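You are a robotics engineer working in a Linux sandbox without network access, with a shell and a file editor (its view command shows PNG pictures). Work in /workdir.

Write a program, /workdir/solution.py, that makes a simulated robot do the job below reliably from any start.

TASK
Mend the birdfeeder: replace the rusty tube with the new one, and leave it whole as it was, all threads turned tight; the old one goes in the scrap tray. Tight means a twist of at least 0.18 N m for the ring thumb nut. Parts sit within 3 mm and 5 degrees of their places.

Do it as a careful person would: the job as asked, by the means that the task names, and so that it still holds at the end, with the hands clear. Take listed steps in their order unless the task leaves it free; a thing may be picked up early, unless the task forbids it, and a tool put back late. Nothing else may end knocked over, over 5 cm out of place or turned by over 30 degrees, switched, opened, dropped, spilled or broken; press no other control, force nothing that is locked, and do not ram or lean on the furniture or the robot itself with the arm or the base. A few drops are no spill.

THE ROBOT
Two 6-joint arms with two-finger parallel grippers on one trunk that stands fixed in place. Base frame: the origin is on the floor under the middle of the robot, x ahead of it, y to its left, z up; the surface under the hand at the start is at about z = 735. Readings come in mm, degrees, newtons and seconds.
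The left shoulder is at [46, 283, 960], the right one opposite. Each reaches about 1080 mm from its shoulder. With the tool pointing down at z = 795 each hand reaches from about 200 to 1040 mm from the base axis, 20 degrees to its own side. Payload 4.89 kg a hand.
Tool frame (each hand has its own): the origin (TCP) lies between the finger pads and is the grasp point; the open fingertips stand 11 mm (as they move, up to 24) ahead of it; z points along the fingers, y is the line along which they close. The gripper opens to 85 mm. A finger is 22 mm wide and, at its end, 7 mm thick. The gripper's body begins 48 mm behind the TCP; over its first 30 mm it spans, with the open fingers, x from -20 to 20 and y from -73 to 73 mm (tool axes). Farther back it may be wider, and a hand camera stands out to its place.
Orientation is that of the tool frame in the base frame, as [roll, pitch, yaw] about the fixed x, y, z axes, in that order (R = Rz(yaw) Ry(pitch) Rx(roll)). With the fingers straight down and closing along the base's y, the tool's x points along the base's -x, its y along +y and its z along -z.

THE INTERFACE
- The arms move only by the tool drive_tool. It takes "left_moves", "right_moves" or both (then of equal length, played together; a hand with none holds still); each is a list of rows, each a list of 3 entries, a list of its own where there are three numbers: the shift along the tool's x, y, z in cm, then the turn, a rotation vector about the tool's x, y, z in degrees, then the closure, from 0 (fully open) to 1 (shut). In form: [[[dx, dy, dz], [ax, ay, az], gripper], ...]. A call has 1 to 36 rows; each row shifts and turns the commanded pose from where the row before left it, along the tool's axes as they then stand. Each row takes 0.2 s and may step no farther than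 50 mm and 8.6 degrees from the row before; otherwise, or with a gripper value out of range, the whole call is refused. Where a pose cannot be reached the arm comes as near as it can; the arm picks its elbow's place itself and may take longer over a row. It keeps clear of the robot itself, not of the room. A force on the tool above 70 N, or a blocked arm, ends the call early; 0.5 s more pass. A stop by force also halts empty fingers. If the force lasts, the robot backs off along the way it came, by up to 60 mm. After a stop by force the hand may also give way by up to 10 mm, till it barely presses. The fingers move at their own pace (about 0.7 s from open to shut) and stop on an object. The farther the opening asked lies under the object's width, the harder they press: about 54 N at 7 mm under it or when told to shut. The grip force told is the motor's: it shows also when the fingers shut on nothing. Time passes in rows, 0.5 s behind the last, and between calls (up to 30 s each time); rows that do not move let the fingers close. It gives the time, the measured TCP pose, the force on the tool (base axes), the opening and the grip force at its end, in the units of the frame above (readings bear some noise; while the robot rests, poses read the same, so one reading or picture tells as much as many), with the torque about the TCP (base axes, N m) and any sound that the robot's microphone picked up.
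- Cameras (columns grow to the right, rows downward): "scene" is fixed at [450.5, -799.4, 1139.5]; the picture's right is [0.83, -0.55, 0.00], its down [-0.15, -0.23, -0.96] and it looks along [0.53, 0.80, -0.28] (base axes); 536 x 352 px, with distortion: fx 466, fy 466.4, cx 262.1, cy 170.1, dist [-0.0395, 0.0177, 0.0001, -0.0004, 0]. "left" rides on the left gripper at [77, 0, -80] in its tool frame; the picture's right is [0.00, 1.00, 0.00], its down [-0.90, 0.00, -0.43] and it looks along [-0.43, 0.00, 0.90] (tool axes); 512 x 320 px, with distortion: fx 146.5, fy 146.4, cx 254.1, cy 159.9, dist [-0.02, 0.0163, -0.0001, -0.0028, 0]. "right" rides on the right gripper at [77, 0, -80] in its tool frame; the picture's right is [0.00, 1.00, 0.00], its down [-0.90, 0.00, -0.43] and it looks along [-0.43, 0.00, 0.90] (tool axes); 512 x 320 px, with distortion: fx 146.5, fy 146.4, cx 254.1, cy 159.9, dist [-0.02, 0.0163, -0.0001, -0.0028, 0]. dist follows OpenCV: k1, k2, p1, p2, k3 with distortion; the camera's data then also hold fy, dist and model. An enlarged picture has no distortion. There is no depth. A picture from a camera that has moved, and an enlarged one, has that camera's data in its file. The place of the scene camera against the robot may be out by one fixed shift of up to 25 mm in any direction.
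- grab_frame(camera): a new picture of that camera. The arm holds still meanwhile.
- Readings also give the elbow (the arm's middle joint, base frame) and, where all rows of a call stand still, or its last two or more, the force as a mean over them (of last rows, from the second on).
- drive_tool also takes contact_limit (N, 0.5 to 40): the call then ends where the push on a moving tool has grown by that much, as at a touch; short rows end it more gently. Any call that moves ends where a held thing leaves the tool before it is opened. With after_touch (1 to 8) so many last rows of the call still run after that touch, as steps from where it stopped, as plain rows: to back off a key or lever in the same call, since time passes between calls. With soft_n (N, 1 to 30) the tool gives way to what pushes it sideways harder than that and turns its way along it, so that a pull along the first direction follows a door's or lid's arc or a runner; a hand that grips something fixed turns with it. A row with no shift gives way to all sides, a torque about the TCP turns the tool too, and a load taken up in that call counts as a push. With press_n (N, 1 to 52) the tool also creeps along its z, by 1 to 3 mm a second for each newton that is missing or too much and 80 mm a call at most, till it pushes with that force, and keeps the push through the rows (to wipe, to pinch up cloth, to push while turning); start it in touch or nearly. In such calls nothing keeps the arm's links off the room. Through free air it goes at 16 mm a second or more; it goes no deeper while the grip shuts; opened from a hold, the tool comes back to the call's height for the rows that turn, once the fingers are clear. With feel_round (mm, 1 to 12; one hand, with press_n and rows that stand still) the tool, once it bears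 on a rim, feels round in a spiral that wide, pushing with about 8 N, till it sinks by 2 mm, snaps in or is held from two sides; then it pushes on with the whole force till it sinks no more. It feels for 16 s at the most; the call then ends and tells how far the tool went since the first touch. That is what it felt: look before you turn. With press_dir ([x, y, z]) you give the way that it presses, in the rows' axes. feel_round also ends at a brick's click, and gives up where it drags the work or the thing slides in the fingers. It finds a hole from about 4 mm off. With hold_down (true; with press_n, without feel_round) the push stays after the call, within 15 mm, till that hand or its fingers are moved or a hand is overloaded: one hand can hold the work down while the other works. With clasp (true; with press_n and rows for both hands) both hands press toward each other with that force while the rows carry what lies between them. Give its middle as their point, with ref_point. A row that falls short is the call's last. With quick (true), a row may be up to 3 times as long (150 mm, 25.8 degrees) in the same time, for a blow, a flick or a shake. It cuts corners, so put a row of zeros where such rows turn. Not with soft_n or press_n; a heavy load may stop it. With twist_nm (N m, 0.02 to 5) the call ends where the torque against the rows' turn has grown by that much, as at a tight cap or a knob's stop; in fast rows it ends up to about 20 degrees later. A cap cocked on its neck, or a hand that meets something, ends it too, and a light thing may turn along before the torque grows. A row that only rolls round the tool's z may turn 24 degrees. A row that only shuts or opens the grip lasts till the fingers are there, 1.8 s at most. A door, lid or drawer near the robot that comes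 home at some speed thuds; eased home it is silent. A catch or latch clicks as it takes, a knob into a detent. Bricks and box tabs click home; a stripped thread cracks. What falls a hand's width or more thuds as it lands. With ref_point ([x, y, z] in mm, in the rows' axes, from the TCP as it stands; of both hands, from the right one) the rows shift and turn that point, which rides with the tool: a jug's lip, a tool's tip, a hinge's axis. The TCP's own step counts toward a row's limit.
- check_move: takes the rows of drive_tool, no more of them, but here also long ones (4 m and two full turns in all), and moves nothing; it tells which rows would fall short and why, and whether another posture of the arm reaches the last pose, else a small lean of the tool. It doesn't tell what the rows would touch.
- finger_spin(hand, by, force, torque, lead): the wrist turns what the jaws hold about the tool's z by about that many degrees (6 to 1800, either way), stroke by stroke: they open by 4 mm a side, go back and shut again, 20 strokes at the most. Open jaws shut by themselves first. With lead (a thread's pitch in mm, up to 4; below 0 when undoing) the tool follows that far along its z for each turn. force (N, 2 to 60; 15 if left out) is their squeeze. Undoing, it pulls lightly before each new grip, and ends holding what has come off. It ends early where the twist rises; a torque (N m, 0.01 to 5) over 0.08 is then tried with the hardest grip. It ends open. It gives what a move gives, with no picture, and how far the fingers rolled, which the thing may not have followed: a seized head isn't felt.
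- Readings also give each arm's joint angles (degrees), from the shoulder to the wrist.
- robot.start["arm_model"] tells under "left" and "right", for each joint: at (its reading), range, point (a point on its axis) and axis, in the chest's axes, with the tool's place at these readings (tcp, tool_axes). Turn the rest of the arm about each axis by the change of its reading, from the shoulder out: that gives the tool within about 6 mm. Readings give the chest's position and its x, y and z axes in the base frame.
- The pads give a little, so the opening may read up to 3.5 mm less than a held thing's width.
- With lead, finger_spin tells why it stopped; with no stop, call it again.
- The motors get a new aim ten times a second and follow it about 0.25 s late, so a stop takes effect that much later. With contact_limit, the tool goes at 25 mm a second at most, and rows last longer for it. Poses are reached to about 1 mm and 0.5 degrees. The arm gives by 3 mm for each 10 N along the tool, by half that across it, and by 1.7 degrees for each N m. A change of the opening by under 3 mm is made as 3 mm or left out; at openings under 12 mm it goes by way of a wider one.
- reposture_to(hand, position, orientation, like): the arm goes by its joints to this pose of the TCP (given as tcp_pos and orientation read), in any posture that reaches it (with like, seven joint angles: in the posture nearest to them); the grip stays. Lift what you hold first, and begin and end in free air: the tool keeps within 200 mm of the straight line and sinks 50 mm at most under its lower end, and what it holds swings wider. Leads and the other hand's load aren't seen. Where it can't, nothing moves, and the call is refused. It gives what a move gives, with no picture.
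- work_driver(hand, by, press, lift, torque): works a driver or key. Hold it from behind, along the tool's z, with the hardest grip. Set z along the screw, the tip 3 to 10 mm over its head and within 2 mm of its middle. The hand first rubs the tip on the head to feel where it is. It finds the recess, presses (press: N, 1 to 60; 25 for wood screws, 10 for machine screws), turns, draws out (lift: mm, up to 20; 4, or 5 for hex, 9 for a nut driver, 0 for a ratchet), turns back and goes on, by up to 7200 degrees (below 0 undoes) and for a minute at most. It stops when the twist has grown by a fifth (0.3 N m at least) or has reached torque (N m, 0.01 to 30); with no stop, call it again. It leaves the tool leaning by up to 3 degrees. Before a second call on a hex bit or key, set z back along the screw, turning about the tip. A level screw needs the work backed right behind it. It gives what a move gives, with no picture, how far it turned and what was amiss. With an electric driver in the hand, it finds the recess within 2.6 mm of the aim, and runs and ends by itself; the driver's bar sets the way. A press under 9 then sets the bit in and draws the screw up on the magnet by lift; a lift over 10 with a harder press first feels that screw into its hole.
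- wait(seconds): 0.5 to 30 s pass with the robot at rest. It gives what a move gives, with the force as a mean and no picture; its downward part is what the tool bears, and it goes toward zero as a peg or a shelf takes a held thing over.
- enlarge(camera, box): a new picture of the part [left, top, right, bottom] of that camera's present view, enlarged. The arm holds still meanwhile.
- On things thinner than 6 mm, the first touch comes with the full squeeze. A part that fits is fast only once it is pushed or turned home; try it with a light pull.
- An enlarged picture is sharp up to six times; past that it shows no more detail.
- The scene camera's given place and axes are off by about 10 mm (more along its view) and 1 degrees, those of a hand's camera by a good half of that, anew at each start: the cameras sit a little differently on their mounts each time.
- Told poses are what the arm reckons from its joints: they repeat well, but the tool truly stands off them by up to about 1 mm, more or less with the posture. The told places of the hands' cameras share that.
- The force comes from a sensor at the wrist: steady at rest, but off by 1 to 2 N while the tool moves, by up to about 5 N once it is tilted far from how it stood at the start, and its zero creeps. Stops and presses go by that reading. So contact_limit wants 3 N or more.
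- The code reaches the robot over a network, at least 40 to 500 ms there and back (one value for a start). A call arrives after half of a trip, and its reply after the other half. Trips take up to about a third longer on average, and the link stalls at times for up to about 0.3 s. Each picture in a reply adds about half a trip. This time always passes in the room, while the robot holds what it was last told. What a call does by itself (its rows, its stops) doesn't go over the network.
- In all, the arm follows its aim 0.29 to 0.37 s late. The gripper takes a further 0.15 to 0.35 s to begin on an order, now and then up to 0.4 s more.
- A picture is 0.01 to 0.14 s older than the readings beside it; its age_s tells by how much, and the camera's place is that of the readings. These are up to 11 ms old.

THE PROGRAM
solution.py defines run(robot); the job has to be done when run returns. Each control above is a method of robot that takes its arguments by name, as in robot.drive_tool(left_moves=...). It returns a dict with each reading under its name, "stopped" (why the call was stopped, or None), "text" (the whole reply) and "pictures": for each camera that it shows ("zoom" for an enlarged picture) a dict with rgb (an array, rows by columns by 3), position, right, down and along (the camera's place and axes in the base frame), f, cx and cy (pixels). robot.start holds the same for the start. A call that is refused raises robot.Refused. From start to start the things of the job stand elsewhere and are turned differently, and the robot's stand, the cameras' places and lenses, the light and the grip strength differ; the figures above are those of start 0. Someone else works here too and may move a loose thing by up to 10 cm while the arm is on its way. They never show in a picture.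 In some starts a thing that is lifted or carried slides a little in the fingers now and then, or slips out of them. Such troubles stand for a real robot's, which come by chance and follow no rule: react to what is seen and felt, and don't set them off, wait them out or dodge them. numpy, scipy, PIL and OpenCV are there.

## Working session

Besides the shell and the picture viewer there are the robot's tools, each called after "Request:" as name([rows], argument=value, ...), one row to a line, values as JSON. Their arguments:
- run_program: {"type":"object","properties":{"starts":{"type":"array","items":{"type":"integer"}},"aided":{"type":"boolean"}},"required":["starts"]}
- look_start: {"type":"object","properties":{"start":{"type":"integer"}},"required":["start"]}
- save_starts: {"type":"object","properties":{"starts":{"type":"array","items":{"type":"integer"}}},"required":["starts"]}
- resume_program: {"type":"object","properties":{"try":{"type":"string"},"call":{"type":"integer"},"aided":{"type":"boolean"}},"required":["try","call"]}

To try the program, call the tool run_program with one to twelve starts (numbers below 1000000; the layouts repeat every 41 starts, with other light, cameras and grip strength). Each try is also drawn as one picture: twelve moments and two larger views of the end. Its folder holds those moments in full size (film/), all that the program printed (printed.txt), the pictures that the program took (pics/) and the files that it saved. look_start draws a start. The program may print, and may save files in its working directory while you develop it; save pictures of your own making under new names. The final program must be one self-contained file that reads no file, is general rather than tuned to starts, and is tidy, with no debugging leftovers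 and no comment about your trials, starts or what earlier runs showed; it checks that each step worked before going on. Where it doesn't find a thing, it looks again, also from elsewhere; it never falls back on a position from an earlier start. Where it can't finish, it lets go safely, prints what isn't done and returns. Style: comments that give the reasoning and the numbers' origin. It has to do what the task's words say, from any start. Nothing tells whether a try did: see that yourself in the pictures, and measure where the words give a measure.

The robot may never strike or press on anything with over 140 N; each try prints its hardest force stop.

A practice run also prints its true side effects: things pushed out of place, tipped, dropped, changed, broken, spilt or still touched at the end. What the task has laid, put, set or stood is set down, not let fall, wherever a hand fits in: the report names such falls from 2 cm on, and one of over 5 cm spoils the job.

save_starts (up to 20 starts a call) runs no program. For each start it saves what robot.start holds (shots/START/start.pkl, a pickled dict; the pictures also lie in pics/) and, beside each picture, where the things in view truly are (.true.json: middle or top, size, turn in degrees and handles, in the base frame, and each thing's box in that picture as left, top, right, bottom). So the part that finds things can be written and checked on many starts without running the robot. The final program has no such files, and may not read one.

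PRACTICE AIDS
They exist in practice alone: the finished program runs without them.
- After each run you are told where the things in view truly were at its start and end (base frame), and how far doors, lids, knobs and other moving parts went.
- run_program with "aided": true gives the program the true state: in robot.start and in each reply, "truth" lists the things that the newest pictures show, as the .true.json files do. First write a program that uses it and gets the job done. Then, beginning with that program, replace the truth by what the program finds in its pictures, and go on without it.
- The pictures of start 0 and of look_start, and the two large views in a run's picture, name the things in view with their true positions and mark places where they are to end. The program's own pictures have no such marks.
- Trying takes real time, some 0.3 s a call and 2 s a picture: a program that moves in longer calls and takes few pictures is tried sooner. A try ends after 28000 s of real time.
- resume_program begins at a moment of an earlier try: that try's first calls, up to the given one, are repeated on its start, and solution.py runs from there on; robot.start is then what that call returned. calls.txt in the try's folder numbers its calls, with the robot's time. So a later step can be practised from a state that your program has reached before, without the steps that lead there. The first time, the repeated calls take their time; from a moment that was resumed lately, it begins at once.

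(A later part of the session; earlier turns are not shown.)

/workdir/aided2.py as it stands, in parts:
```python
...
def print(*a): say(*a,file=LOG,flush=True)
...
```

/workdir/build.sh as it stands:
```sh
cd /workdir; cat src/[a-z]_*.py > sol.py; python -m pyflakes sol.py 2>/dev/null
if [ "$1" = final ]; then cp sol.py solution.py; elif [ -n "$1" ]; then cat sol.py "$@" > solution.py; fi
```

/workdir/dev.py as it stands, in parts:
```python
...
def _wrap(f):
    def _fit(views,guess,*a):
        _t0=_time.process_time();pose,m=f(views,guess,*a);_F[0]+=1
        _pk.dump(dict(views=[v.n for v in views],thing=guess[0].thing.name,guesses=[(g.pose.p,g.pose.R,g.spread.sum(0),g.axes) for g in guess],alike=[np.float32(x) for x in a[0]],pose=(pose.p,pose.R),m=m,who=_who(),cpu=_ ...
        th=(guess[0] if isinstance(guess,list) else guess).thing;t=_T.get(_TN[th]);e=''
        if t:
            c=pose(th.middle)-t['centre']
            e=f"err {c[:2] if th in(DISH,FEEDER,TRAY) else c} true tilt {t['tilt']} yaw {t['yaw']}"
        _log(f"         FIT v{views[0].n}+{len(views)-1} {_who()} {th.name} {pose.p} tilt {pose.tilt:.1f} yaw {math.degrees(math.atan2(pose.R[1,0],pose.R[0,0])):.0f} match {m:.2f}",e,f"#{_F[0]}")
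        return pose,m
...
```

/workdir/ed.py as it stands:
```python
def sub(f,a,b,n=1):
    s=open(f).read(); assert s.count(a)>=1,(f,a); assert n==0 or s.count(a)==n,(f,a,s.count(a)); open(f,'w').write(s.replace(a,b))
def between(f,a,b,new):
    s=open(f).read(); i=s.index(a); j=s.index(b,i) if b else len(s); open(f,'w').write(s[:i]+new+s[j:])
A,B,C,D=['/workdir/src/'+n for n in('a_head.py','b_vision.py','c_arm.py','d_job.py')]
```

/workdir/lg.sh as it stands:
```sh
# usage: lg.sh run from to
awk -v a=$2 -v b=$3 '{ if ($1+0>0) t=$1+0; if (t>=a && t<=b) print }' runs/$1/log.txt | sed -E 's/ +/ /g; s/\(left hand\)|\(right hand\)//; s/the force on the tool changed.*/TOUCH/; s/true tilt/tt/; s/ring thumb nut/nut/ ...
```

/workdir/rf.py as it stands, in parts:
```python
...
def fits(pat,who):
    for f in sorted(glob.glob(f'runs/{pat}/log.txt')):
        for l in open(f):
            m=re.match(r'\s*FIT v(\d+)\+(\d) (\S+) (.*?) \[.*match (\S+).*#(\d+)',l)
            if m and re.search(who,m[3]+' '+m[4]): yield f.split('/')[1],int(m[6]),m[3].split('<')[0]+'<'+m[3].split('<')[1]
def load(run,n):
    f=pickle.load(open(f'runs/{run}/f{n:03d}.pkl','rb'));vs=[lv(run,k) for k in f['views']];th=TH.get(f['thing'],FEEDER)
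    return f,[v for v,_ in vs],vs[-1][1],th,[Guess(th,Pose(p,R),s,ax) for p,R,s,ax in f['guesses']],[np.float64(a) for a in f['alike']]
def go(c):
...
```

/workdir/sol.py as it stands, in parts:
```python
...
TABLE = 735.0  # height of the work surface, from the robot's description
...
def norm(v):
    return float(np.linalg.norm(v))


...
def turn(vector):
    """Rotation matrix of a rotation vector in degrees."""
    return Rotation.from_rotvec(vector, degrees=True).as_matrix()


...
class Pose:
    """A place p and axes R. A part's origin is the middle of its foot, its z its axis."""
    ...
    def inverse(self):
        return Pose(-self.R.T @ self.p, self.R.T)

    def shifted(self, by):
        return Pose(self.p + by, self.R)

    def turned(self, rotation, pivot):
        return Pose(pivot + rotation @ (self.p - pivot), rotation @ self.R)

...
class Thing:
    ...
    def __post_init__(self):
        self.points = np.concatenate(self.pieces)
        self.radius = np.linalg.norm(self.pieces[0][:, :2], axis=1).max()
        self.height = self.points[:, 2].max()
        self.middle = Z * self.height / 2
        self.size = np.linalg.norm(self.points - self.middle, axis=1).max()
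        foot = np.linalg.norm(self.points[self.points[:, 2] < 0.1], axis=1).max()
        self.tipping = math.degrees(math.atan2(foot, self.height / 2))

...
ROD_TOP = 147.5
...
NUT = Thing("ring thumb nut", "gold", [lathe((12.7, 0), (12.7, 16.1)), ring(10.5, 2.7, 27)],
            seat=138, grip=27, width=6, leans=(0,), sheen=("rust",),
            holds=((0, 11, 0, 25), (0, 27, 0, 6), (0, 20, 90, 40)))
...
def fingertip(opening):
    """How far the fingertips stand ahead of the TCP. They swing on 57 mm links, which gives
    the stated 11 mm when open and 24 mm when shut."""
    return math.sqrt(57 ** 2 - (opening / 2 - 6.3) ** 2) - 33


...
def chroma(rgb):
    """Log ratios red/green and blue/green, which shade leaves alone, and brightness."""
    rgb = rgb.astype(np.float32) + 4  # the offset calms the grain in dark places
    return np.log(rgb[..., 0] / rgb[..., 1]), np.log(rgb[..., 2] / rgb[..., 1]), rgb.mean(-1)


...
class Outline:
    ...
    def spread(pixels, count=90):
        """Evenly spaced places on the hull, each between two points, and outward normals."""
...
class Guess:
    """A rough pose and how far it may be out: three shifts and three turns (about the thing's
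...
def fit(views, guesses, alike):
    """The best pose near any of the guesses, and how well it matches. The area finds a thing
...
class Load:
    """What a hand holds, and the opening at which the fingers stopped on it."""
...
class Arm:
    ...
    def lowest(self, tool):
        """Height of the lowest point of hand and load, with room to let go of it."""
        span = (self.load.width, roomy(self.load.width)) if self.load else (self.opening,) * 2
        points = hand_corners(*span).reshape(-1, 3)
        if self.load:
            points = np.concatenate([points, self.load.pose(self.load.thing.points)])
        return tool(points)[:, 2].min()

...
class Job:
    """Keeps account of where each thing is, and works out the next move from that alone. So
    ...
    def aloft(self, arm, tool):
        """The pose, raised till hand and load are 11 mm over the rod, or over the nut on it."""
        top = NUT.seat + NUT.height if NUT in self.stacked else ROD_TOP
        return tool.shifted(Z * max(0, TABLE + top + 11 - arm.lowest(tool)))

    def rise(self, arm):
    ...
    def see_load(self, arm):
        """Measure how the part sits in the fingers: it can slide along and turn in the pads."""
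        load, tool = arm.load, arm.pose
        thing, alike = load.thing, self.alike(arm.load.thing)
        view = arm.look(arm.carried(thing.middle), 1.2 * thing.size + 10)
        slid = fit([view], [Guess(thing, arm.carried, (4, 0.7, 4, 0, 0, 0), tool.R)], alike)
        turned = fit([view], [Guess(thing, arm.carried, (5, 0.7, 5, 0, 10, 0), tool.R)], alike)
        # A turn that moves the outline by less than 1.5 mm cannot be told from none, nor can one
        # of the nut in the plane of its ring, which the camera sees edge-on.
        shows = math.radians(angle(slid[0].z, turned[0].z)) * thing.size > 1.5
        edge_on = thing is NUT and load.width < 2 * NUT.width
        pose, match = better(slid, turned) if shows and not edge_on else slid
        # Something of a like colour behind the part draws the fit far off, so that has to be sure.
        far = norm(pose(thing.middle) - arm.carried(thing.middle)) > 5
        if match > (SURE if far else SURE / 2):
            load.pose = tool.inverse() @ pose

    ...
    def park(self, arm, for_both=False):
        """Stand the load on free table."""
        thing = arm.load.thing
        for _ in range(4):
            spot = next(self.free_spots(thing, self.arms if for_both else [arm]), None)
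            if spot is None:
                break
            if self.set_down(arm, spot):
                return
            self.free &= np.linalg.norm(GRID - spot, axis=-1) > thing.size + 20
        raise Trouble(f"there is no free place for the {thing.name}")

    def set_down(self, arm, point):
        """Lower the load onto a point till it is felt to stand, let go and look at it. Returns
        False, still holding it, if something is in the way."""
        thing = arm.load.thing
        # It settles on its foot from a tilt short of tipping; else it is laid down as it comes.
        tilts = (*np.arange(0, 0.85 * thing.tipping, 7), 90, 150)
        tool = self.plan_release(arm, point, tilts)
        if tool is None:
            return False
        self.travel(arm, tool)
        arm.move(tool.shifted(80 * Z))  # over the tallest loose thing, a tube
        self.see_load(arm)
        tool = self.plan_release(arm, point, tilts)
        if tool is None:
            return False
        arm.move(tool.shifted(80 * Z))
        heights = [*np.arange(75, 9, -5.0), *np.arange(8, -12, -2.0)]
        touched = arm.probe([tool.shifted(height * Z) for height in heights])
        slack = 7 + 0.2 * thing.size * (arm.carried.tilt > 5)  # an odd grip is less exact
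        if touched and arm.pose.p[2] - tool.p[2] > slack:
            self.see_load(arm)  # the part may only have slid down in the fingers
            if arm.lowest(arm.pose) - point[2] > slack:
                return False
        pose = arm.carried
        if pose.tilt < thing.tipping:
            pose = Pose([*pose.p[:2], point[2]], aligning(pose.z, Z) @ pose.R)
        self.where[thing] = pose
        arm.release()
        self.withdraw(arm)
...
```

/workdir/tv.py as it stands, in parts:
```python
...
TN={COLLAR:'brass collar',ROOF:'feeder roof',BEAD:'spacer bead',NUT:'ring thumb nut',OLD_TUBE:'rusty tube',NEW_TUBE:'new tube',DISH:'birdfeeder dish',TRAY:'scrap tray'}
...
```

```bash
cd /workdir && n=$(grep -n "close<take" runs/050_start3002/log.txt | tail -1 | cut -d: -f1); sed -n "$((n-8)),\$p" runs/050_start3002/log.txt | sed -E 's/ +/ /g; s/\(left hand\)|\(right hand\)//; s/the force on the tool changed.*/TOUCH/; s/true tilt/tt/; s/\[ /[/g' | cut -c1-175
```

```text
 377.7 r move<rise<travel n3 [793.9 -337.7 911.8] [-179.9 34.9 174.7] F [-0.3 -1.1 -1.4] Mz 0.09 w 75.9 0.1 j 1.2 
 381.2 r travel<take<step n14 [724.8 122.6 912.8] [180. 35.1 -149.8] F [0.3 -1.4 -0.7] Mz 0.13 w 75.9 0.1 j 0.0 
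 FIT v61+0 see<moved<take new tube [753.4 137.5 735. ] tilt 0.0 yaw 0 match 0.97 err [1.4 -0.5 0. ] tt 0 yaw 116.0 #58
 383.1 r move<take<step n3 [727.6 122.3 834.3] [179.9 35. -150.2] F [0.6 -0.9 -0.8] Mz 0.11 w 75.9 0.1 j 0.3 
 FIT v62+0 see<moved<take new tube [754.1 137.7 735. ] tilt 0.0 yaw 0 match 1.10 err [2.1 -0.3 0. ] tt 0 yaw 116.0 #59
 384.5 r move<settle<take n1 [728.1 123. 835.5] [179.9 34.9 -150.2] F [0.5 -1.3 -0.6] Mz 0.13 w 75.9 0.1 j 0.4 
 387.0 r probe<take<step n9 [750.3 135.1 798.7] [179.9 34.9 -150.2] F [0.9 -1.1 -0.2] Mz 0.13 w 75.9 0.1 j 0.3 
 FIT v63+0 see<moved<take new tube [754.4 138.2 735. ] tilt 0.0 yaw 0 match 0.82 err [2.4 0.2 0. ] tt 0 yaw 116.0 #60
 389.4 r close<take<step n1 [750.2 135.1 798.9] [179.9 34.9 -149.9] F [0.6 -1.1 -0.2] Mz 0.13 w 53.5 48.1 j 0.0 
 392.3 r move<rise<take n11 [750.4 135.3 956.8] [179.9 34.8 -149.9] F [0.9 -0.9 -1.7] Mz 0.11 w 53.5 47.6 j 0.0 
 394.3 r travel<put_on<step n6 [795.7 -49.7 959.9] [178.5 35.3 -160.6] F [-1.7 6.6 1.8] Mz 0.11 w 53.5 47.6 j -2.5 
 FIT v64+0 see_dish<centre<_centre dish [802.2 -54.6 735. ] tilt 0.0 yaw 0 match 0.43 err [-0.8 9.4] tt 11 yaw -90.0 #61
 FIT v65+0 see_load<centre<_centre new tube [797.8 -47.7 888.2] tilt 1.3 yaw -10 match 0.60 err [-0.2 -1.5 13.2] tt 2 yaw 105.0 #62
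 FIT v65+0 see_load<centre<_centre new tube [797.8 -47.8 887.8] tilt 1.2 yaw -10 match 0.61 err [0.2 -1.5 12.8] tt 2 yaw 105.0 #63
 396.5 r move<settle<centre n1 [797.9 -56.6 958.8] [-180. 34.8 -159.9] F [-0.5 6.7 4.6] Mz 0.16 w 53.5 47.9 j -3.3 
 397.4 r move<settle<centre n1 [798. -56.5 958.2] [-180. 34.9 -159.7] F [-1.5 6.4 4.4] Mz 0.14 w 53.5 48.3 j -3.4 
 398.4 r move<settle<centre n1 [798. -56.6 958.1] [-180. 34.9 -159.7] F [-1.4 6.6 3.8] Mz 0.12 w 53.5 48.0 j -3.4 
 FIT v66+0 see_dish<centre<_centre dish [801.7 -56.1 735. ] tilt 0.0 yaw 0 match 0.42 err [-2.3 13.9] tt 15 yaw -90.0 #64
 FIT v67+0 see_load<centre<_centre new tube [800.5 -55.7 886.3] tilt 0.0 yaw -10 match 0.61 err [0.5 -0.7 13.3] tt 1 yaw 105.0 #65
 FIT v67+0 see_load<centre<_centre new tube [799.6 -56.4 886.7] tilt 0.5 yaw -10 match 0.62 err [-0.1 -1.3 13.7] tt 1 yaw 105.0 #66
 400.6 r move<settle<centre n1 [796.8 -58.2 957.9] [180. 35. -159.7] F [-0.8 6.5 3. ] Mz 0.16 w 53.5 47.9 j -3.6 
 402.9 r probe<lower<slide_on n26 [795.8 -55.7 929.5] [177.9 35.3 -160.6] F [-0.5 7.8 -2. ] Mz 0.11 w 53.5 47.6 j -3.0 row 8 : TOUCH
 408.6 r slide_on<put_on<step n1 [791.7 -24. 902.9] [-171.6 36.2 -153.2] F [-0.3 0.8 -0.7] Mz 0.16 w 53.5 47.2 j -5.1 row 1 : it sank and bears again, or is held from two side
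 410.1 r move<rise<travel n4 [792. -24. 959.8] [-171.4 36.1 -153.1] F [0.3 -0.7 -1. ] Mz 0.08 w 53.5 47.3 j -5.2 
 411.1 r travel<put_on<step n1 [796.4 -50. 958.9] [179.6 35.5 -160. ] F [1.8 2.7 0.6] Mz 0.14 w 53.2 45.3 j -2.8 
 FIT v68+0 see_dish<centre<_centre dish [807.7 -53.5 735. ] tilt 0.0 yaw 0 match 1.00 err [0.7 -0.5] tt 0 yaw -95.0 #67
 FIT v69+0 see_load<centre<_centre new tube [799.7 -49.3 894.4] tilt 0.7 yaw -10 match 0.22 err [-15.6 -6.6 15.4] tt 34 yaw 103.0 #68
 FIT v69+0 see_load<centre<_centre new tube [809.5 -44.8 891.3] tilt 4.6 yaw -10 match 0.24 err [-8.1 -2.9 12.2] tt 34 yaw 103.0 #69
 413.4 r move<settle<centre n1 [802.9 -57.9 955.5] [-179.6 34.4 -159.6] F [1.1 0.6 0. ] Mz 0.01 w 53.2 45.7 j -3.6 
 414.4 r move<settle<centre n1 [802.5 -55.1 957.4] [-179.9 34.7 -159.8] F [0.3 -0.5 -1.6] Mz 0.05 w 53.2 45.3 j -3.3 
 FIT v70+0 see_dish<centre<_centre dish [807.9 -53.4 735. ] tilt 0.0 yaw 0 match 1.00 err [0.9 -0.4] tt 0 yaw -95.0 #70
 FIT v71+0 see_load<centre<_centre new tube [808.4 -51.9 891.8] tilt 0.2 yaw -10 match 0.20 err [-12.5 -4.8 13.8] tt 34 yaw 103.0 #71
 FIT v71+0 see_load<centre<_centre new tube [813.4 -50.3 890.9] tilt 4.1 yaw -10 match 0.22 err [-10.1 -4.2 12.8] tt 34 yaw 103.0 #72
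 416.8 r move<settle<centre n1 [802.6 -55.2 957.4] [-179.9 34.8 -159.8] F [0.6 -0.4 -1.6] Mz 0.07 w 53.2 45.9 j -3.3 
 418.1 r probe<lower<slide_on n26 [803.1 -55. 951.9] [-179.9 35.1 -159.8] F [0.4 -1.1 -1.8] Mz 0.1 w 53.2 45.5 j -3.3 row 3 : TOUCH
 424.7 r slide_on<put_on<step n1 [814. -51.3 925.5] [179.1 43.2 -160.6] F [0.2 -0.9 0. ] Mz 0.12 w 53.2 45.3 j -2.6 row 1 : it sank and bears again, or is held from two sides;
 426.0 r move<rise<travel n3 [813.8 -51.5 960.1] [179.1 43.2 -160.6] F [0.9 -0.9 -2. ] Mz 0.12 w 53.2 44.9 j -2.6 
 427.3 r travel<put_on<step n2 [795.6 -52.3 957.7] [179.9 34.7 -160. ] F [0.6 -1.9 -1.7] Mz 0.16 w 53.2 45.2 j -2.8 
 FIT v72+0 see_dish<centre<_centre dish [807.7 -53.4 735. ] tilt 0.0 yaw 0 match 1.00 err [0.7 -0.4] tt 0 yaw -95.0 #73
 FIT v73+0 see_load<centre<_centre new tube [805.1 -47.4 893.1] tilt 0.2 yaw -10 match 0.20 err [-11.7 -3.5 13.1] tt 41 yaw 103.0 #74
 FIT v73+0 see_load<centre<_centre new tube [793.1 -53.4 901.6] tilt 8.7 yaw -10 match 0.21 err [-18.8 -7.5 21.2] tt 41 yaw 103.0 #75
 429.7 r move<settle<centre n1 [802.8 -55.9 956.8] [179.9 34.7 -160.1] F [1. -1.1 -1.9] Mz 0.12 w 53.2 45.3 j -3.2 
 430.7 r move<settle<centre n1 [802.8 -55.7 957.7] [179.9 34.7 -160. ] F [0.8 -1.2 -2.2] Mz 0.12 w 53.2 45.2 j -3.2 
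 FIT v74+0 see_dish<centre<_centre dish [807.5 -53.2 735. ] tilt 0.0 yaw 0 match 1.00 err [0.5 -0.2] tt 0 yaw -95.0 #76
 FIT v75+0 see_load<centre<_centre new tube [811.5 -50.5 893.2] tilt 0.2 yaw -10 match 0.24 err [-12.3 -3.5 13.2] tt 41 yaw 103.0 #77
 FIT v75+0 see_load<centre<_centre new tube [801.8 -56.1 898.5] tilt 13.4 yaw -11 match 0.20 err [-14.4 -6.2 17.6] tt 41 yaw 103.0 #78
 433.3 r move<settle<centre n1 [802.1 -54.4 957.8] [-179.7 35.1 -159.8] F [1. -1. -2.4] Mz 0.11 w 53.2 45.7 j -3.2 
 434.2 r move<settle<centre n1 [803.3 -54.6 957.5] [-179.7 35.1 -159.8] F [0.6 -0.6 -1.9] Mz 0.07 w 53.2 45.6 j -3.2 
 435.8 r probe<lower<slide_on n26 [802.5 -55.2 944.9] [179.9 35.1 -160. ] F [1.2 -1.1 -0.8] Mz 0.12 w 53.2 45.0 j -3.1 row 5 : TOUCH
 444.0 r slide_on<put_on<step n1 [817.2 -49.1 922.4] [179.1 42.3 -160.6] F [1.7 -0.9 -0.3] Mz 0.14 w 53.2 45.4 j -2.5 row 1 : it sank and bears again, or is held from two side
 445.3 r move<rise<put_on n3 [817.1 -49.1 959.6] [179.1 42.2 -160.6] F [0.7 -1.4 -1.9] Mz 0.14 w 53.2 45.2 j -2.5 
PRINT Trying again: the new tube does not go on the rod.
 448.0 r travel<set_down<park n8 [545.4 -32.9 957.2] [-179.9 34.9 -149.9] F [0.5 -1.5 -1.4] Mz 0.13 w 53.2 45.5 j -4.2 
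 449.3 r move<set_down<park n3 [545.8 -32.6 878.6] [-179.9 34.9 -149.9] F [0.5 -1.1 -1.3] Mz 0.11 w 53.2 45.5 j -4.2 
 FIT v76+0 see_load<set_down<park new tube [554.5 -26.2 814.3] tilt 0.1 yaw 0 match 0.29 err [-11.6 -6.1 12.3] tt 43 yaw 113.0 #79
 FIT v76+0 see_load<set_down<park new tube [547.7 -31.6 818.6] tilt 14.8 yaw -1 match 0.31 err [-10.4 -6.9 15.4] tt 43 yaw 113.0 #80
 451.5 r move<set_down<park n1 [545.9 -32.5 878.8] [-179.9 34.9 -149.9] F [0.5 -1.1 -1.3] Mz 0.11 w 53.2 44.7 j -4.2 
 454.9 r probe<set_down<park n24 [546.2 -32.9 819.7] [-179.9 35. -149.9] F [0.4 -1.2 -0.2] Mz 0.12 w 53.2 44.7 j -4.2 row 14 : TOUCH
 FIT v77+0 see_load<set_down<park new tube [554.7 -27.4 755.1] tilt 0.1 yaw 0 match 0.25 err [-11.4 -6.4 12.1] tt 43 yaw 113.0 #81
 FIT v77+0 see_load<set_down<park new tube [554.1 -27.7 758.7] tilt 4.6 yaw -0 match 0.30 err [-14.4 -8.1 15.5] tt 43 yaw 113.0 #82
 458.9 r move<rise<travel n10 [545.2 -32.9 957.7] [-179.9 34.9 -149.9] F [1. -0.9 -0.3] Mz 0.1 w 53.2 44.7 j -4.2 
 462.2 r travel<set_down<park n8 [607.2 206.6 958.3] [179.8 34.7 -140.3] F [1. -1.5 -1.3] Mz 0.14 w 53.2 45.2 j -0.2 
 464.4 r move<set_down<park n3 [605.4 207.1 879.5] [179.8 34.7 -140.3] F [0.7 -1.3 -1.3] Mz 0.13 w 53.2 45.5 j -0.1 
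 FIT v78+0 see_load<set_down<park new tube [613.9 214. 820.1] tilt 0.3 yaw 10 match 0.27 err [-10. -9. 17.1] tt 42 yaw 123.0 #83
 FIT v78+0 see_load<set_down<park new tube [612.8 213.6 808.7] tilt 5.4 yaw 10 match 0.25 err [-13.7 -11.7 5.5] tt 42 yaw 123.0 #84
 466.6 r move<set_down<park n1 [605.5 207. 879.6] [179.8 34.7 -140.3] F [0.7 -1.4 -1. ] Mz 0.14 w 53.2 44.9 j -0.1 
 470.1 r probe<set_down<park n24 [606.2 207.1 819.9] [-179.9 35.4 -140.1] F [0.9 -1. 0. ] Mz 0.12 w 53.2 45.0 j -0.2 row 14 : TOUCH
 FIT v79+0 see_load<set_down<park new tube [613. 213.9 756.1] tilt 0.5 yaw 10 match 0.28 err [-12.2 -9.2 13.1] tt 43 yaw 123.0 #85
 FIT v79+0 see_load<set_down<park new tube [613.4 213.1 754.4] tilt 2.1 yaw 10 match 0.35 err [-10.7 -9.1 11.4] tt 43 yaw 123.0 #86
 474.2 r move<rise<travel n10 [606.4 207.6 957.3] [-179.9 35.3 -140.1] F [1.3 -1.3 -1.7] Mz 0.16 w 53.2 45.4 j -0.2 
 478.5 r travel<set_down<park n17 [620.4 -377.1 958.8] [-179.9 34.6 170.3] F [-0.6 -0.6 -1.6] Mz 0.06 w 53.2 45.3 j 0.4 
 479.9 r move<set_down<park n3 [616.6 -376.9 879.2] [-179.8 35. 170.3] F [0.2 -1. -1.4] Mz 0.1 w 53.2 45.1 j 0.3 
 FIT v80+0 see_load<set_down<park new tube [618. -377.6 810.4] tilt 0.2 yaw -40 match 0.24 err [-22. 3.5 8.4] tt 43 yaw 73.0 #87
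 FIT v80+0 see_load<set_down<park new tube [612.4 -375.5 818.1] tilt 18.2 yaw -41 match 0.29 err [-16.5 3.7 14.2] tt 43 yaw 73.0 #88
 482.1 r move<set_down<park n1 [616.6 -377. 879. ] [-179.8 34.9 170.3] F [0.3 -1.2 -1.4] Mz 0.11 w 53.2 45.3 j 0.3 
 485.5 r probe<set_down<park n24 [617.2 -377.2 819.2] [-179.8 34.9 170.3] F [-0.7 -0.8 -1.7] Mz 0.09 w 53.2 45.5 j 0.3 row 14 : TOUCH
 FIT v81+0 see_load<set_down<park new tube [628. -378.3 755.2] tilt 0.2 yaw -40 match 0.24 err [-13. 2.8 12.2] tt 44 yaw 73.0 #89
 FIT v81+0 see_load<set_down<park new tube [612.8 -375.6 762.5] tilt 8.9 yaw -40 match 0.31 err [-22.7 4.5 19.1] tt 44 yaw 73.0 #90
 489.6 r move<rise<travel n10 [616.1 -377.1 957.5] [-179.8 34.9 170.3] F [-0.2 -1.3 -1.7] Mz 0.1 w 53.2 45.4 j 0.3 
 491.3 r travel<set_down<park n5 [712.4 -509.2 956.6] [179.5 35.2 159.4] F [-0.4 -0.2 -1.8] Mz 0.05 w 53.2 44.6 j 0.9 
 492.7 r move<set_down<park n3 [712.5 -508.6 879. ] [-179.9 35.1 159.8] F [-0.3 -1. -0.7] Mz 0.12 w 53.2 44.8 j 0.8 
 FIT v82+0 see_load<set_down<park new tube [715.3 -508.8 817.1] tilt 0.2 yaw -50 match 0.20 err [-20.8 8.3 14.1] tt 44 yaw 63.0 #91
 FIT v82+0 see_load<set_down<park new tube [734.7 -517.6 817.6] tilt 16.8 yaw -51 match 0.29 err [-11.1 3. 13.1] tt 44 yaw 63.0 #92
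 494.8 r move<set_down<park n1 [712.4 -508.5 878.7] [180. 34.5 159.8] F [-0.9 -0.8 -1.1] Mz 0.12 w 53.2 45.0 j 0.8 
 498.2 r probe<set_down<park n24 [712.9 -508.1 819.1] [-180. 34.6 159.7] F [0.1 0.1 -0.4] Mz 0.01 w 53.2 44.9 j 0.9 row 14 : TOUCH
 FIT v83+0 see_load<set_down<park new tube [722.6 -511.7 755.8] tilt 0.3 yaw -50 match 0.31 err [-13.3 4.2 12.8] tt 44 yaw 63.0 #93
 FIT v83+0 see_load<set_down<park new tube [722.4 -511.2 758.3] tilt 3.3 yaw -50 match 0.33 err [-15.6 5.5 15.3] tt 44 yaw 63.0 #94
PRINT Stopped: there is no free place for the new tube. Not done: put on the new tube, put on the brass collar, put on the roof, put on the spacer bead, put on the ring thumb 
 502.5 r move<rise<travel n10 [712.4 -508. 958. ] [-180. 34.6 159.8] F [-0.3 -1.1 -1.2] Mz 0.09 w 52.8 44.9 j 0.9 
 506.6 r travel<set_down<park n17 [734.2 76.2 957.5] [-179.7 35.3 -149.7] F [0.7 -1.3 -1.7] Mz 0.13 w 52.8 45.0 j -3.0 
 508.0 r move<set_down<park n3 [737.5 74.5 878.7] [179.8 35.1 -150. ] F [1.3 -1.2 -1.3] Mz 0.16 w 52.8 45.0 j -3.1 
 FIT v84+0 see_load<set_down<park new tube [742.4 75.8 819.4] tilt 0.3 yaw 0 match 0.34 err [-13.7 -10.4 19.4] tt 38 yaw 111.0 #95
 FIT v84+0 see_load<set_down<park new tube [747.7 80. 812.8] tilt 3.9 yaw 0 match 0.40 err [-6.1 -4.8 12.8] tt 38 yaw 111.0 #96
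 510.2 r move<set_down<park n1 [737.6 74.6 879. ] [-179.9 34.6 -149.8] F [1.1 -0.6 -1.1] Mz 0.12 w 52.8 44.9 j -3.2 
 513.5 r probe<set_down<park n24 [737.4 75.5 822.2] [-179.9 34.7 -149.8] F [0.7 -0.3 -0.4] Mz 0.08 w 52.8 45.0 j -3.1 row 14 : TOUCH
 FIT v85+0 see_load<set_down<park new tube [739.5 75.8 758.5] tilt 0.2 yaw 0 match 0.24 err [-16.4 -10.1 15.5] tt 38 yaw 111.0 #97
 FIT v85+0 see_load<set_down<park new tube [747.7 80.2 752.1] tilt 9.0 yaw -0 match 0.34 err [-3.4 -2.9 8.7] tt 38 yaw 111.0 #98
PRINT The hands could not be cleared: there is no free place for the new tube.
```

View /workdir/runs/050_start3002/film.png

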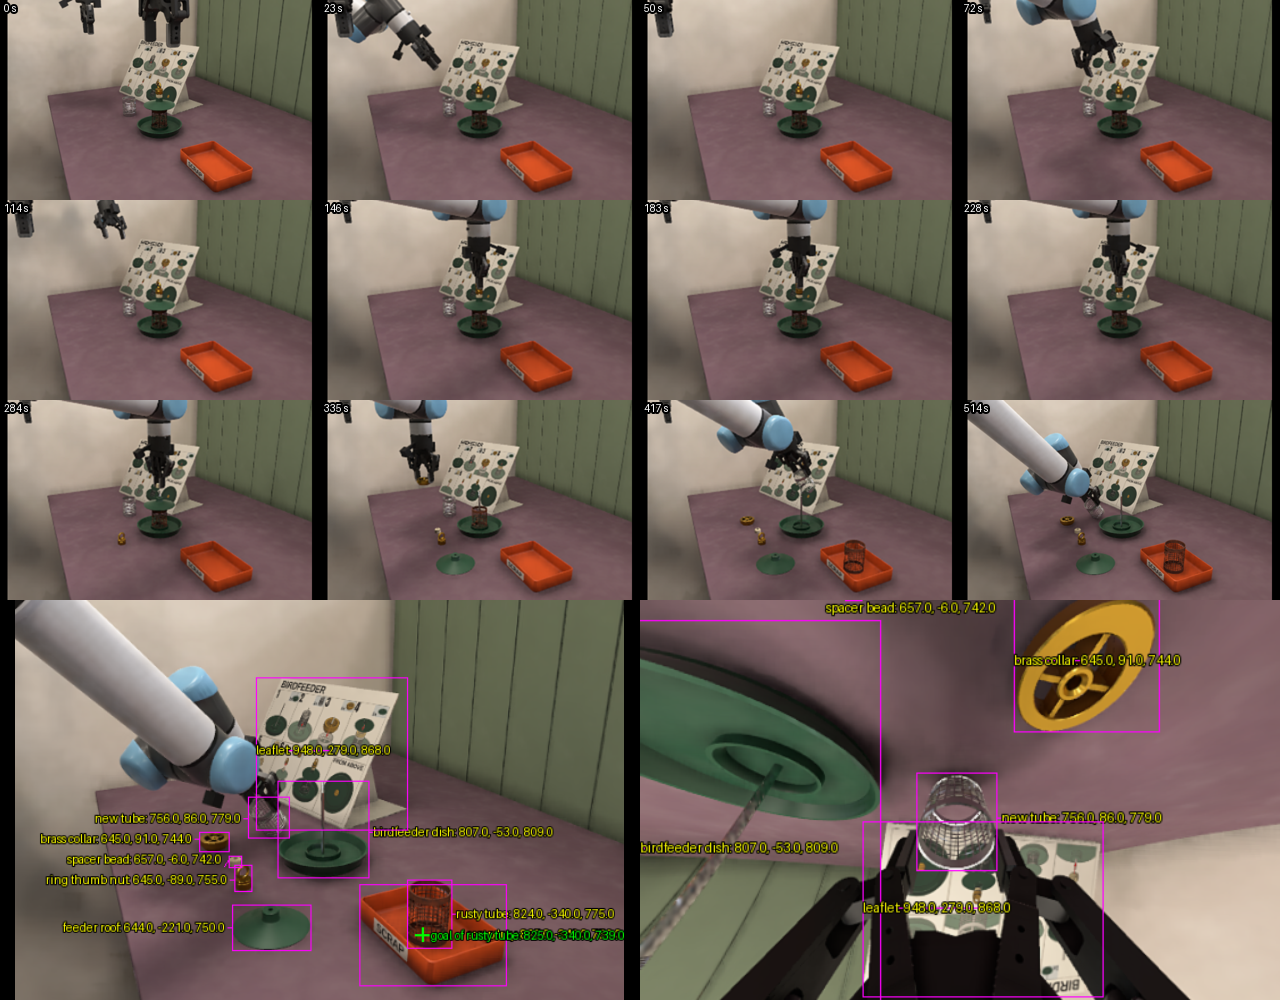

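```bash
cd /workdir && export OMP_NUM_THREADS=1 && cat > ws.py <<'EOF'
from rf import *
import time
def wide(c):
    run,n=c;f,views,d,th,gs,alike=load(run,n);t=d['truth'].get(TN[th]);tool=Pose(d['p'],d['R']);c0=gs[0].pose;t0=time.process_time()
    pads=tool(Z*(fingertip(54)-8))
    G=[Guess(th,c0.shifted(-drop*Z).turned(turn(sw*tool.R[:,1]),pads),(5,.7,5,0,10,0),tool.R) for sw in (-40,-20,0,20,40) for drop in (0,11,22)]
    R=sorted((fit(views,[g],alike) for g in G),key=lambda r:-r[1])
    return run,n,th.name,round(f['m'],2),'true tilt',t and t['tilt'],[(round(m,2),round(p.tilt),t and round(norm(p(th.middle)-t['centre']),1)) for p,m in R[:5]],round(time.process_time()-t0)
C=[('050_start3002',n) for n in (62,65,68,74,79,81,87,95)]+[('017_start13',55),('017_start13',57),('031_start63',65)]
for r in Pool(2).map(wide,C): print(r)
EOF
python ws.py | sed 's/np.float64//g; s/np.float32//g'
```

```text
('050_start3002', 62, 'new tube', (0.6), 'true tilt', 2, [((0.98), 1, 1.0), ((0.98), 1, 1.0), ((0.61), 1, 12.9), ((0.59), 1, 12.7), ((0.58), 6, 9.0)], 9)
('050_start3002', 65, 'new tube', (0.61), 'true tilt', 1, [((1.0), 0, 1.5), ((0.99), 0, 1.7), ((0.62), 0, 13.7), ((0.59), 1, 13.4), ((0.58), 7, 9.3)], 9)
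('050_start3002', 68, 'new tube', (0.22), 'true tilt', 34, [((0.38), 34, 2.1), ((0.38), 52, 33.7), ((0.37), 34, 1.0), ((0.33), 49, 35.1), ((0.32), 41, 33.7)], 9)
('050_start3002', 74, 'new tube', (0.2), 'true tilt', 41, [((0.32), 49, 34.2), ((0.3), 43, 34.6), ((0.3), 49, 33.7), ((0.26), 29, 30.6), ((0.24), 41, 1.5)], 10)
('050_start3002', 79, 'new tube', (0.29), 'true tilt', 43, [((0.5), 28, 22.0), ((0.45), 49, 36.7), ((0.43), 49, 36.9), ((0.34), 56, 35.8), ((0.32), 29, 25.3)], 7)
('050_start3002', 81, 'new tube', (0.25), 'true tilt', 43, [((0.4), 27, 28.5), ((0.38), 37, 35.3), ((0.38), 61, 44.2), ((0.37), 27, 28.5), ((0.34), 27, 28.3)], 7)
('050_start3002', 87, 'new tube', (0.24), 'true tilt', 43, [((0.36), 49, 30.6), ((0.35), 62, 40.4), ((0.34), 24, 23.7), ((0.32), 55, 40.4), ((0.3), 34, 19.9)], 7)
('050_start3002', 95, 'new tube', (0.34), 'true tilt', 38, [((0.46), 10, 24.2), ((0.43), 29, 27.2), ((0.4), 4, 15.0), ((0.37), 37, 17.4), ((0.36), 57, 39.4)], 7)
('017_start13', 55, 'rusty tube', (0.24), 'true tilt', 37, [((0.55), 57, 5.1), ((0.54), 15, 8.2), ((0.5), 14, 10.0), ((0.5), 17, 8.4), ((0.49), 17, 8.0)], 1)
('017_start13', 57, 'rusty tube', (0.48), 'true tilt', 22, [((0.53), 9, 3.8), ((0.52), 43, 6.1), ((0.51), 17, 2.6), ((0.51), 13, 3.3), ((0.51), 17, 2.5)], 1)
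('031_start63', 65, 'new tube', (0.71), 'true tilt', 3, [((1.04), 4, 2.0), ((1.03), 4, 2.1), ((0.98), 4, 2.1), ((0.77), 9, 7.3), ((0.67), 2, 7.1)], 7)
```

```bash
cd /workdir && cp -r src src_v8 && python - <<'EOF'
from ed import *
sub(A,'''        self.middle = Z * self.height / 2
''','''        self.middle = Z * self.height / 2
        self.slide = self.height - self.grip + self.bite  # how far it can sink in the fingers
''')
sub(D,'''        """The pose, raised till hand and load are 11 mm over the rod, or over the nut on it."""
        top = NUT.seat + NUT.height if NUT in self.stacked else ROD_TOP
        return tool.shifted(Z * max(0, TABLE + top + 11 - arm.lowest(tool)))
''','''        """The pose, raised till the hand is 11 mm over the rod or the nut on it, and a load would
        clear them even if it slid down to the fingertips."""
        top = NUT.seat + NUT.height if NUT in self.stacked else ROD_TOP
        gap = arm.load.thing.slide + 2 if arm.load else 11
        return tool.shifted(Z * max(0, TABLE + top + gap - arm.lowest(tool)))
''')
between(D,'        slid = fit([view], [Guess(thing, arm.carried, (4,','        # A turn that moves the outline','''        # A mesh also half fits a hoop or two too high, so a long slide is tried for by itself.
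        slid = max((fit([view], [Guess(thing, arm.carried.shifted(-drop * Z),
                                       (4, 0.7, 4, 0, 0, 0), tool.R)], alike)
                    for drop in ((0, 9, 18) if thing.mesh else (0,))), key=lambda found: found[1])
        start = slid[0] if thing.mesh else arm.carried
        turned = fit([view], [Guess(thing, start, (5, 0.7, 5, 0, 10, 0), tool.R)], alike)
''')
sub(D,'''        for _ in range(4):
            spot = next(''','''        for tries in range(4):
            spot = next(''')
sub(D,'''            if self.set_down(arm, spot):
                return
''','''            # An early touch at a second bare place is the load's own: it hangs lower than it seems.
            if self.set_down(arm, spot, wary=tries == 0):
                return
''')
sub(D,'''    def set_down(self, arm, point):
        """Lower the load onto a point till it is felt to stand, let go and look at it. Returns
        False, still holding it, if something is in the way."""''','''    def set_down(self, arm, point, wary=True):
        """Lower the load onto a point till it is felt to stand, let go and look at it. Returns
        False, still holding it, if it cannot get there or (when wary) touches too early."""''')
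sub(D,'''        if touched and arm.pose.p[2] - tool.p[2] > slack:
''','''        if wary and touched and arm.pose.p[2] - tool.p[2] > slack:
''')
EOF
sh build.sh; awk 'length>100' sol.py; export OMP_NUM_THREADS=1; cat > ws2.py <<'EOF'
from rf import *
import types,time
def go(c):
    run,n=c;f,views,d,th,gs,alike=load(run,n);t=d['truth'].get(TN[th]);tool=Pose(d['p'],d['R']);c0=gs[0].pose
    if not t or gs[0].spread[-1,4]: return None
    class A:
        pose=tool;load=Load(th,tool.inverse()@c0,th.width)
        carried=property(lambda s:s.pose@s.load.pose)
        def look(s,*a): return views[0]
    a=A();t0=time.process_time();Job.see_load(types.SimpleNamespace(alike=lambda t:alike),a)
    e=lambda p:round(norm(p(th.middle)-t['centre']),1)
    return e(a.carried),e(Pose(*f['pose'])),e(c0),round(abs(a.carried.tilt-t['tilt']),1),run,n,th.name,round(time.process_time()-t0,1)
C=[(r,n) for r,n,w in fits('0[345]*','see_load.* (new|rusty) tube')]
R=[r for r in Pool(2).map(go,C) if r]
a=np.array([r[:4] for r in R]);np.set_printoptions(precision=1)
print(len(R),'err new',np.percentile(a[:,0],[50,90,95]),'old slid',np.percentile(a[:,1],[50,90,95]),'tilt err',np.percentile(a[:,3],[50,90,95]),'cpu',np.median([r[-1] for r in R]))
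for r in sorted(R)[-22:]: print(r)
print([r for r in R if r[4]=='050_start3002'][:3])
EOF
python ws2.py | sed 's/np.float64//g'
```

```text
152 err new [ 1.4  4.9 22.6] old slid [ 1.4 12.5 19. ] tilt err [ 0.2 30.6 42.6] cpu 1.8
(2.4, 2.4, 1.8, 0.2, '045_start3001', 51, 'rusty tube', 0.2)
(2.5, 2.5, 2.3, 0.1, '031_start116', 58, 'new tube', 2.0)
(2.7, 1.3, 2.7, 6.0, '049_start7011', 53, 'new tube', 2.0)
(2.8, 2.8, 1.9, 0.3, '031_start185', 77, 'rusty tube', 0.3)
(3.3, 2.1, 2.7, 1.8, '050_start7011', 57, 'new tube', 1.8)
(3.7, 3.7, 2.9, 0.3, '031_start63', 71, 'new tube', 1.9)
(5.0, 5.1, 2.9, 5.8, '049_start7011', 56, 'new tube', 2.1)
(5.2, 5.3, 5.1, 5.7, '049_start7011', 59, 'new tube', 1.8)
(21.6, 22.9, 21.6, 33.3, '050_start3002', 68, 'new tube', 2.2)
(21.7, 19.2, 21.7, 33.8, '050_start3002', 71, 'new tube', 2.0)
(22.0, 17.8, 22.0, 42.9, '050_start3002', 81, 'new tube', 1.6)
(22.3, 24.7, 22.3, 37.8, '050_start3002', 97, 'new tube', 1.9)
(22.5, 18.4, 22.5, 40.8, '050_start3002', 77, 'new tube', 2.1)
(22.6, 17.9, 22.6, 40.8, '050_start3002', 74, 'new tube', 2.0)
(22.6, 18.0, 22.6, 42.9, '050_start3002', 79, 'new tube', 1.5)
(22.6, 18.1, 22.6, 43.8, '050_start3002', 89, 'new tube', 1.7)
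(22.8, 23.8, 22.8, 42.8, '050_start3002', 87, 'new tube', 1.5)
(22.9, 18.9, 22.9, 43.7, '050_start3002', 93, 'new tube', 2.0)
(23.1, 21.7, 23.1, 41.7, '050_start3002', 83, 'new tube', 1.6)
(23.1, 26.5, 23.1, 43.8, '050_start3002', 91, 'new tube', 1.9)
(23.2, 20.2, 23.2, 42.5, '050_start3002', 85, 'new tube', 1.6)
(25.9, 25.9, 22.2, 37.7, '050_start3002', 95, 'new tube', 1.7)
[(1.7, 1.7, 0.3, 0.3, '050_start3002', 55, 'rusty tube', 0.2), (1.1, 13.3, 21.2, 0.7, '050_start3002', 62, 'new tube', 2.1), (1.5, 13.3, 21.4, 1.0, '050_start3002', 65, 'new tube', 2.3)]
```

```bash
cd /workdir && ls && wc -l src/*.py && cat build.sh
```

```text
aided1.py
aided2.py
ba.py
beadtest.py
bm.py
build.sh
cal.pkl
camstat.pkl
camstat.py
cl.py
cs.py
cz.py
dd.py
dev.py
df.py
ds.py
e1.py
e2.py
e3.py
ed.py
ex.sh
ff.py
final_v1.py
final_v2.py
final_v3.py
final_v4.py
fk.py
fm.py
fr.py
gauge.py
hc.py
inj.py
lastv.py
lg.sh
lib0.py
lib1.py
log.txt
mg.py
mkinj.py
mos.py
ov.py
pics
pm.py
prep.py
rch.py
reg.py
rf.py
rl.py
rp.py
rp1.py
rp2.py
runs
sh.py
short.py
shots
shp.py
sl.py
sm.py
sol.py
solution.py
src
src_v1
src_v2
src_v3
src_v4
src_v5
src_v6
src_v7
src_v8
start0
stress.py
t.py
t2.py
t3.py
t4.py
t5.py
t6.py
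tab.py
tv.py
up.py
v
vis0.py
vw.py
ws.py
ws2.py
  234 src/a_head.py
  405 src/b_vision.py
  225 src/c_arm.py
  915 src/d_job.py
 1779 total
cd /workdir; cat src/[a-z]_*.py > sol.py; python -m pyflakes sol.py 2>/dev/null
if [ "$1" = final ]; then cp sol.py solution.py; elif [ -n "$1" ]; then cat sol.py "$@" > solution.py; fi
```

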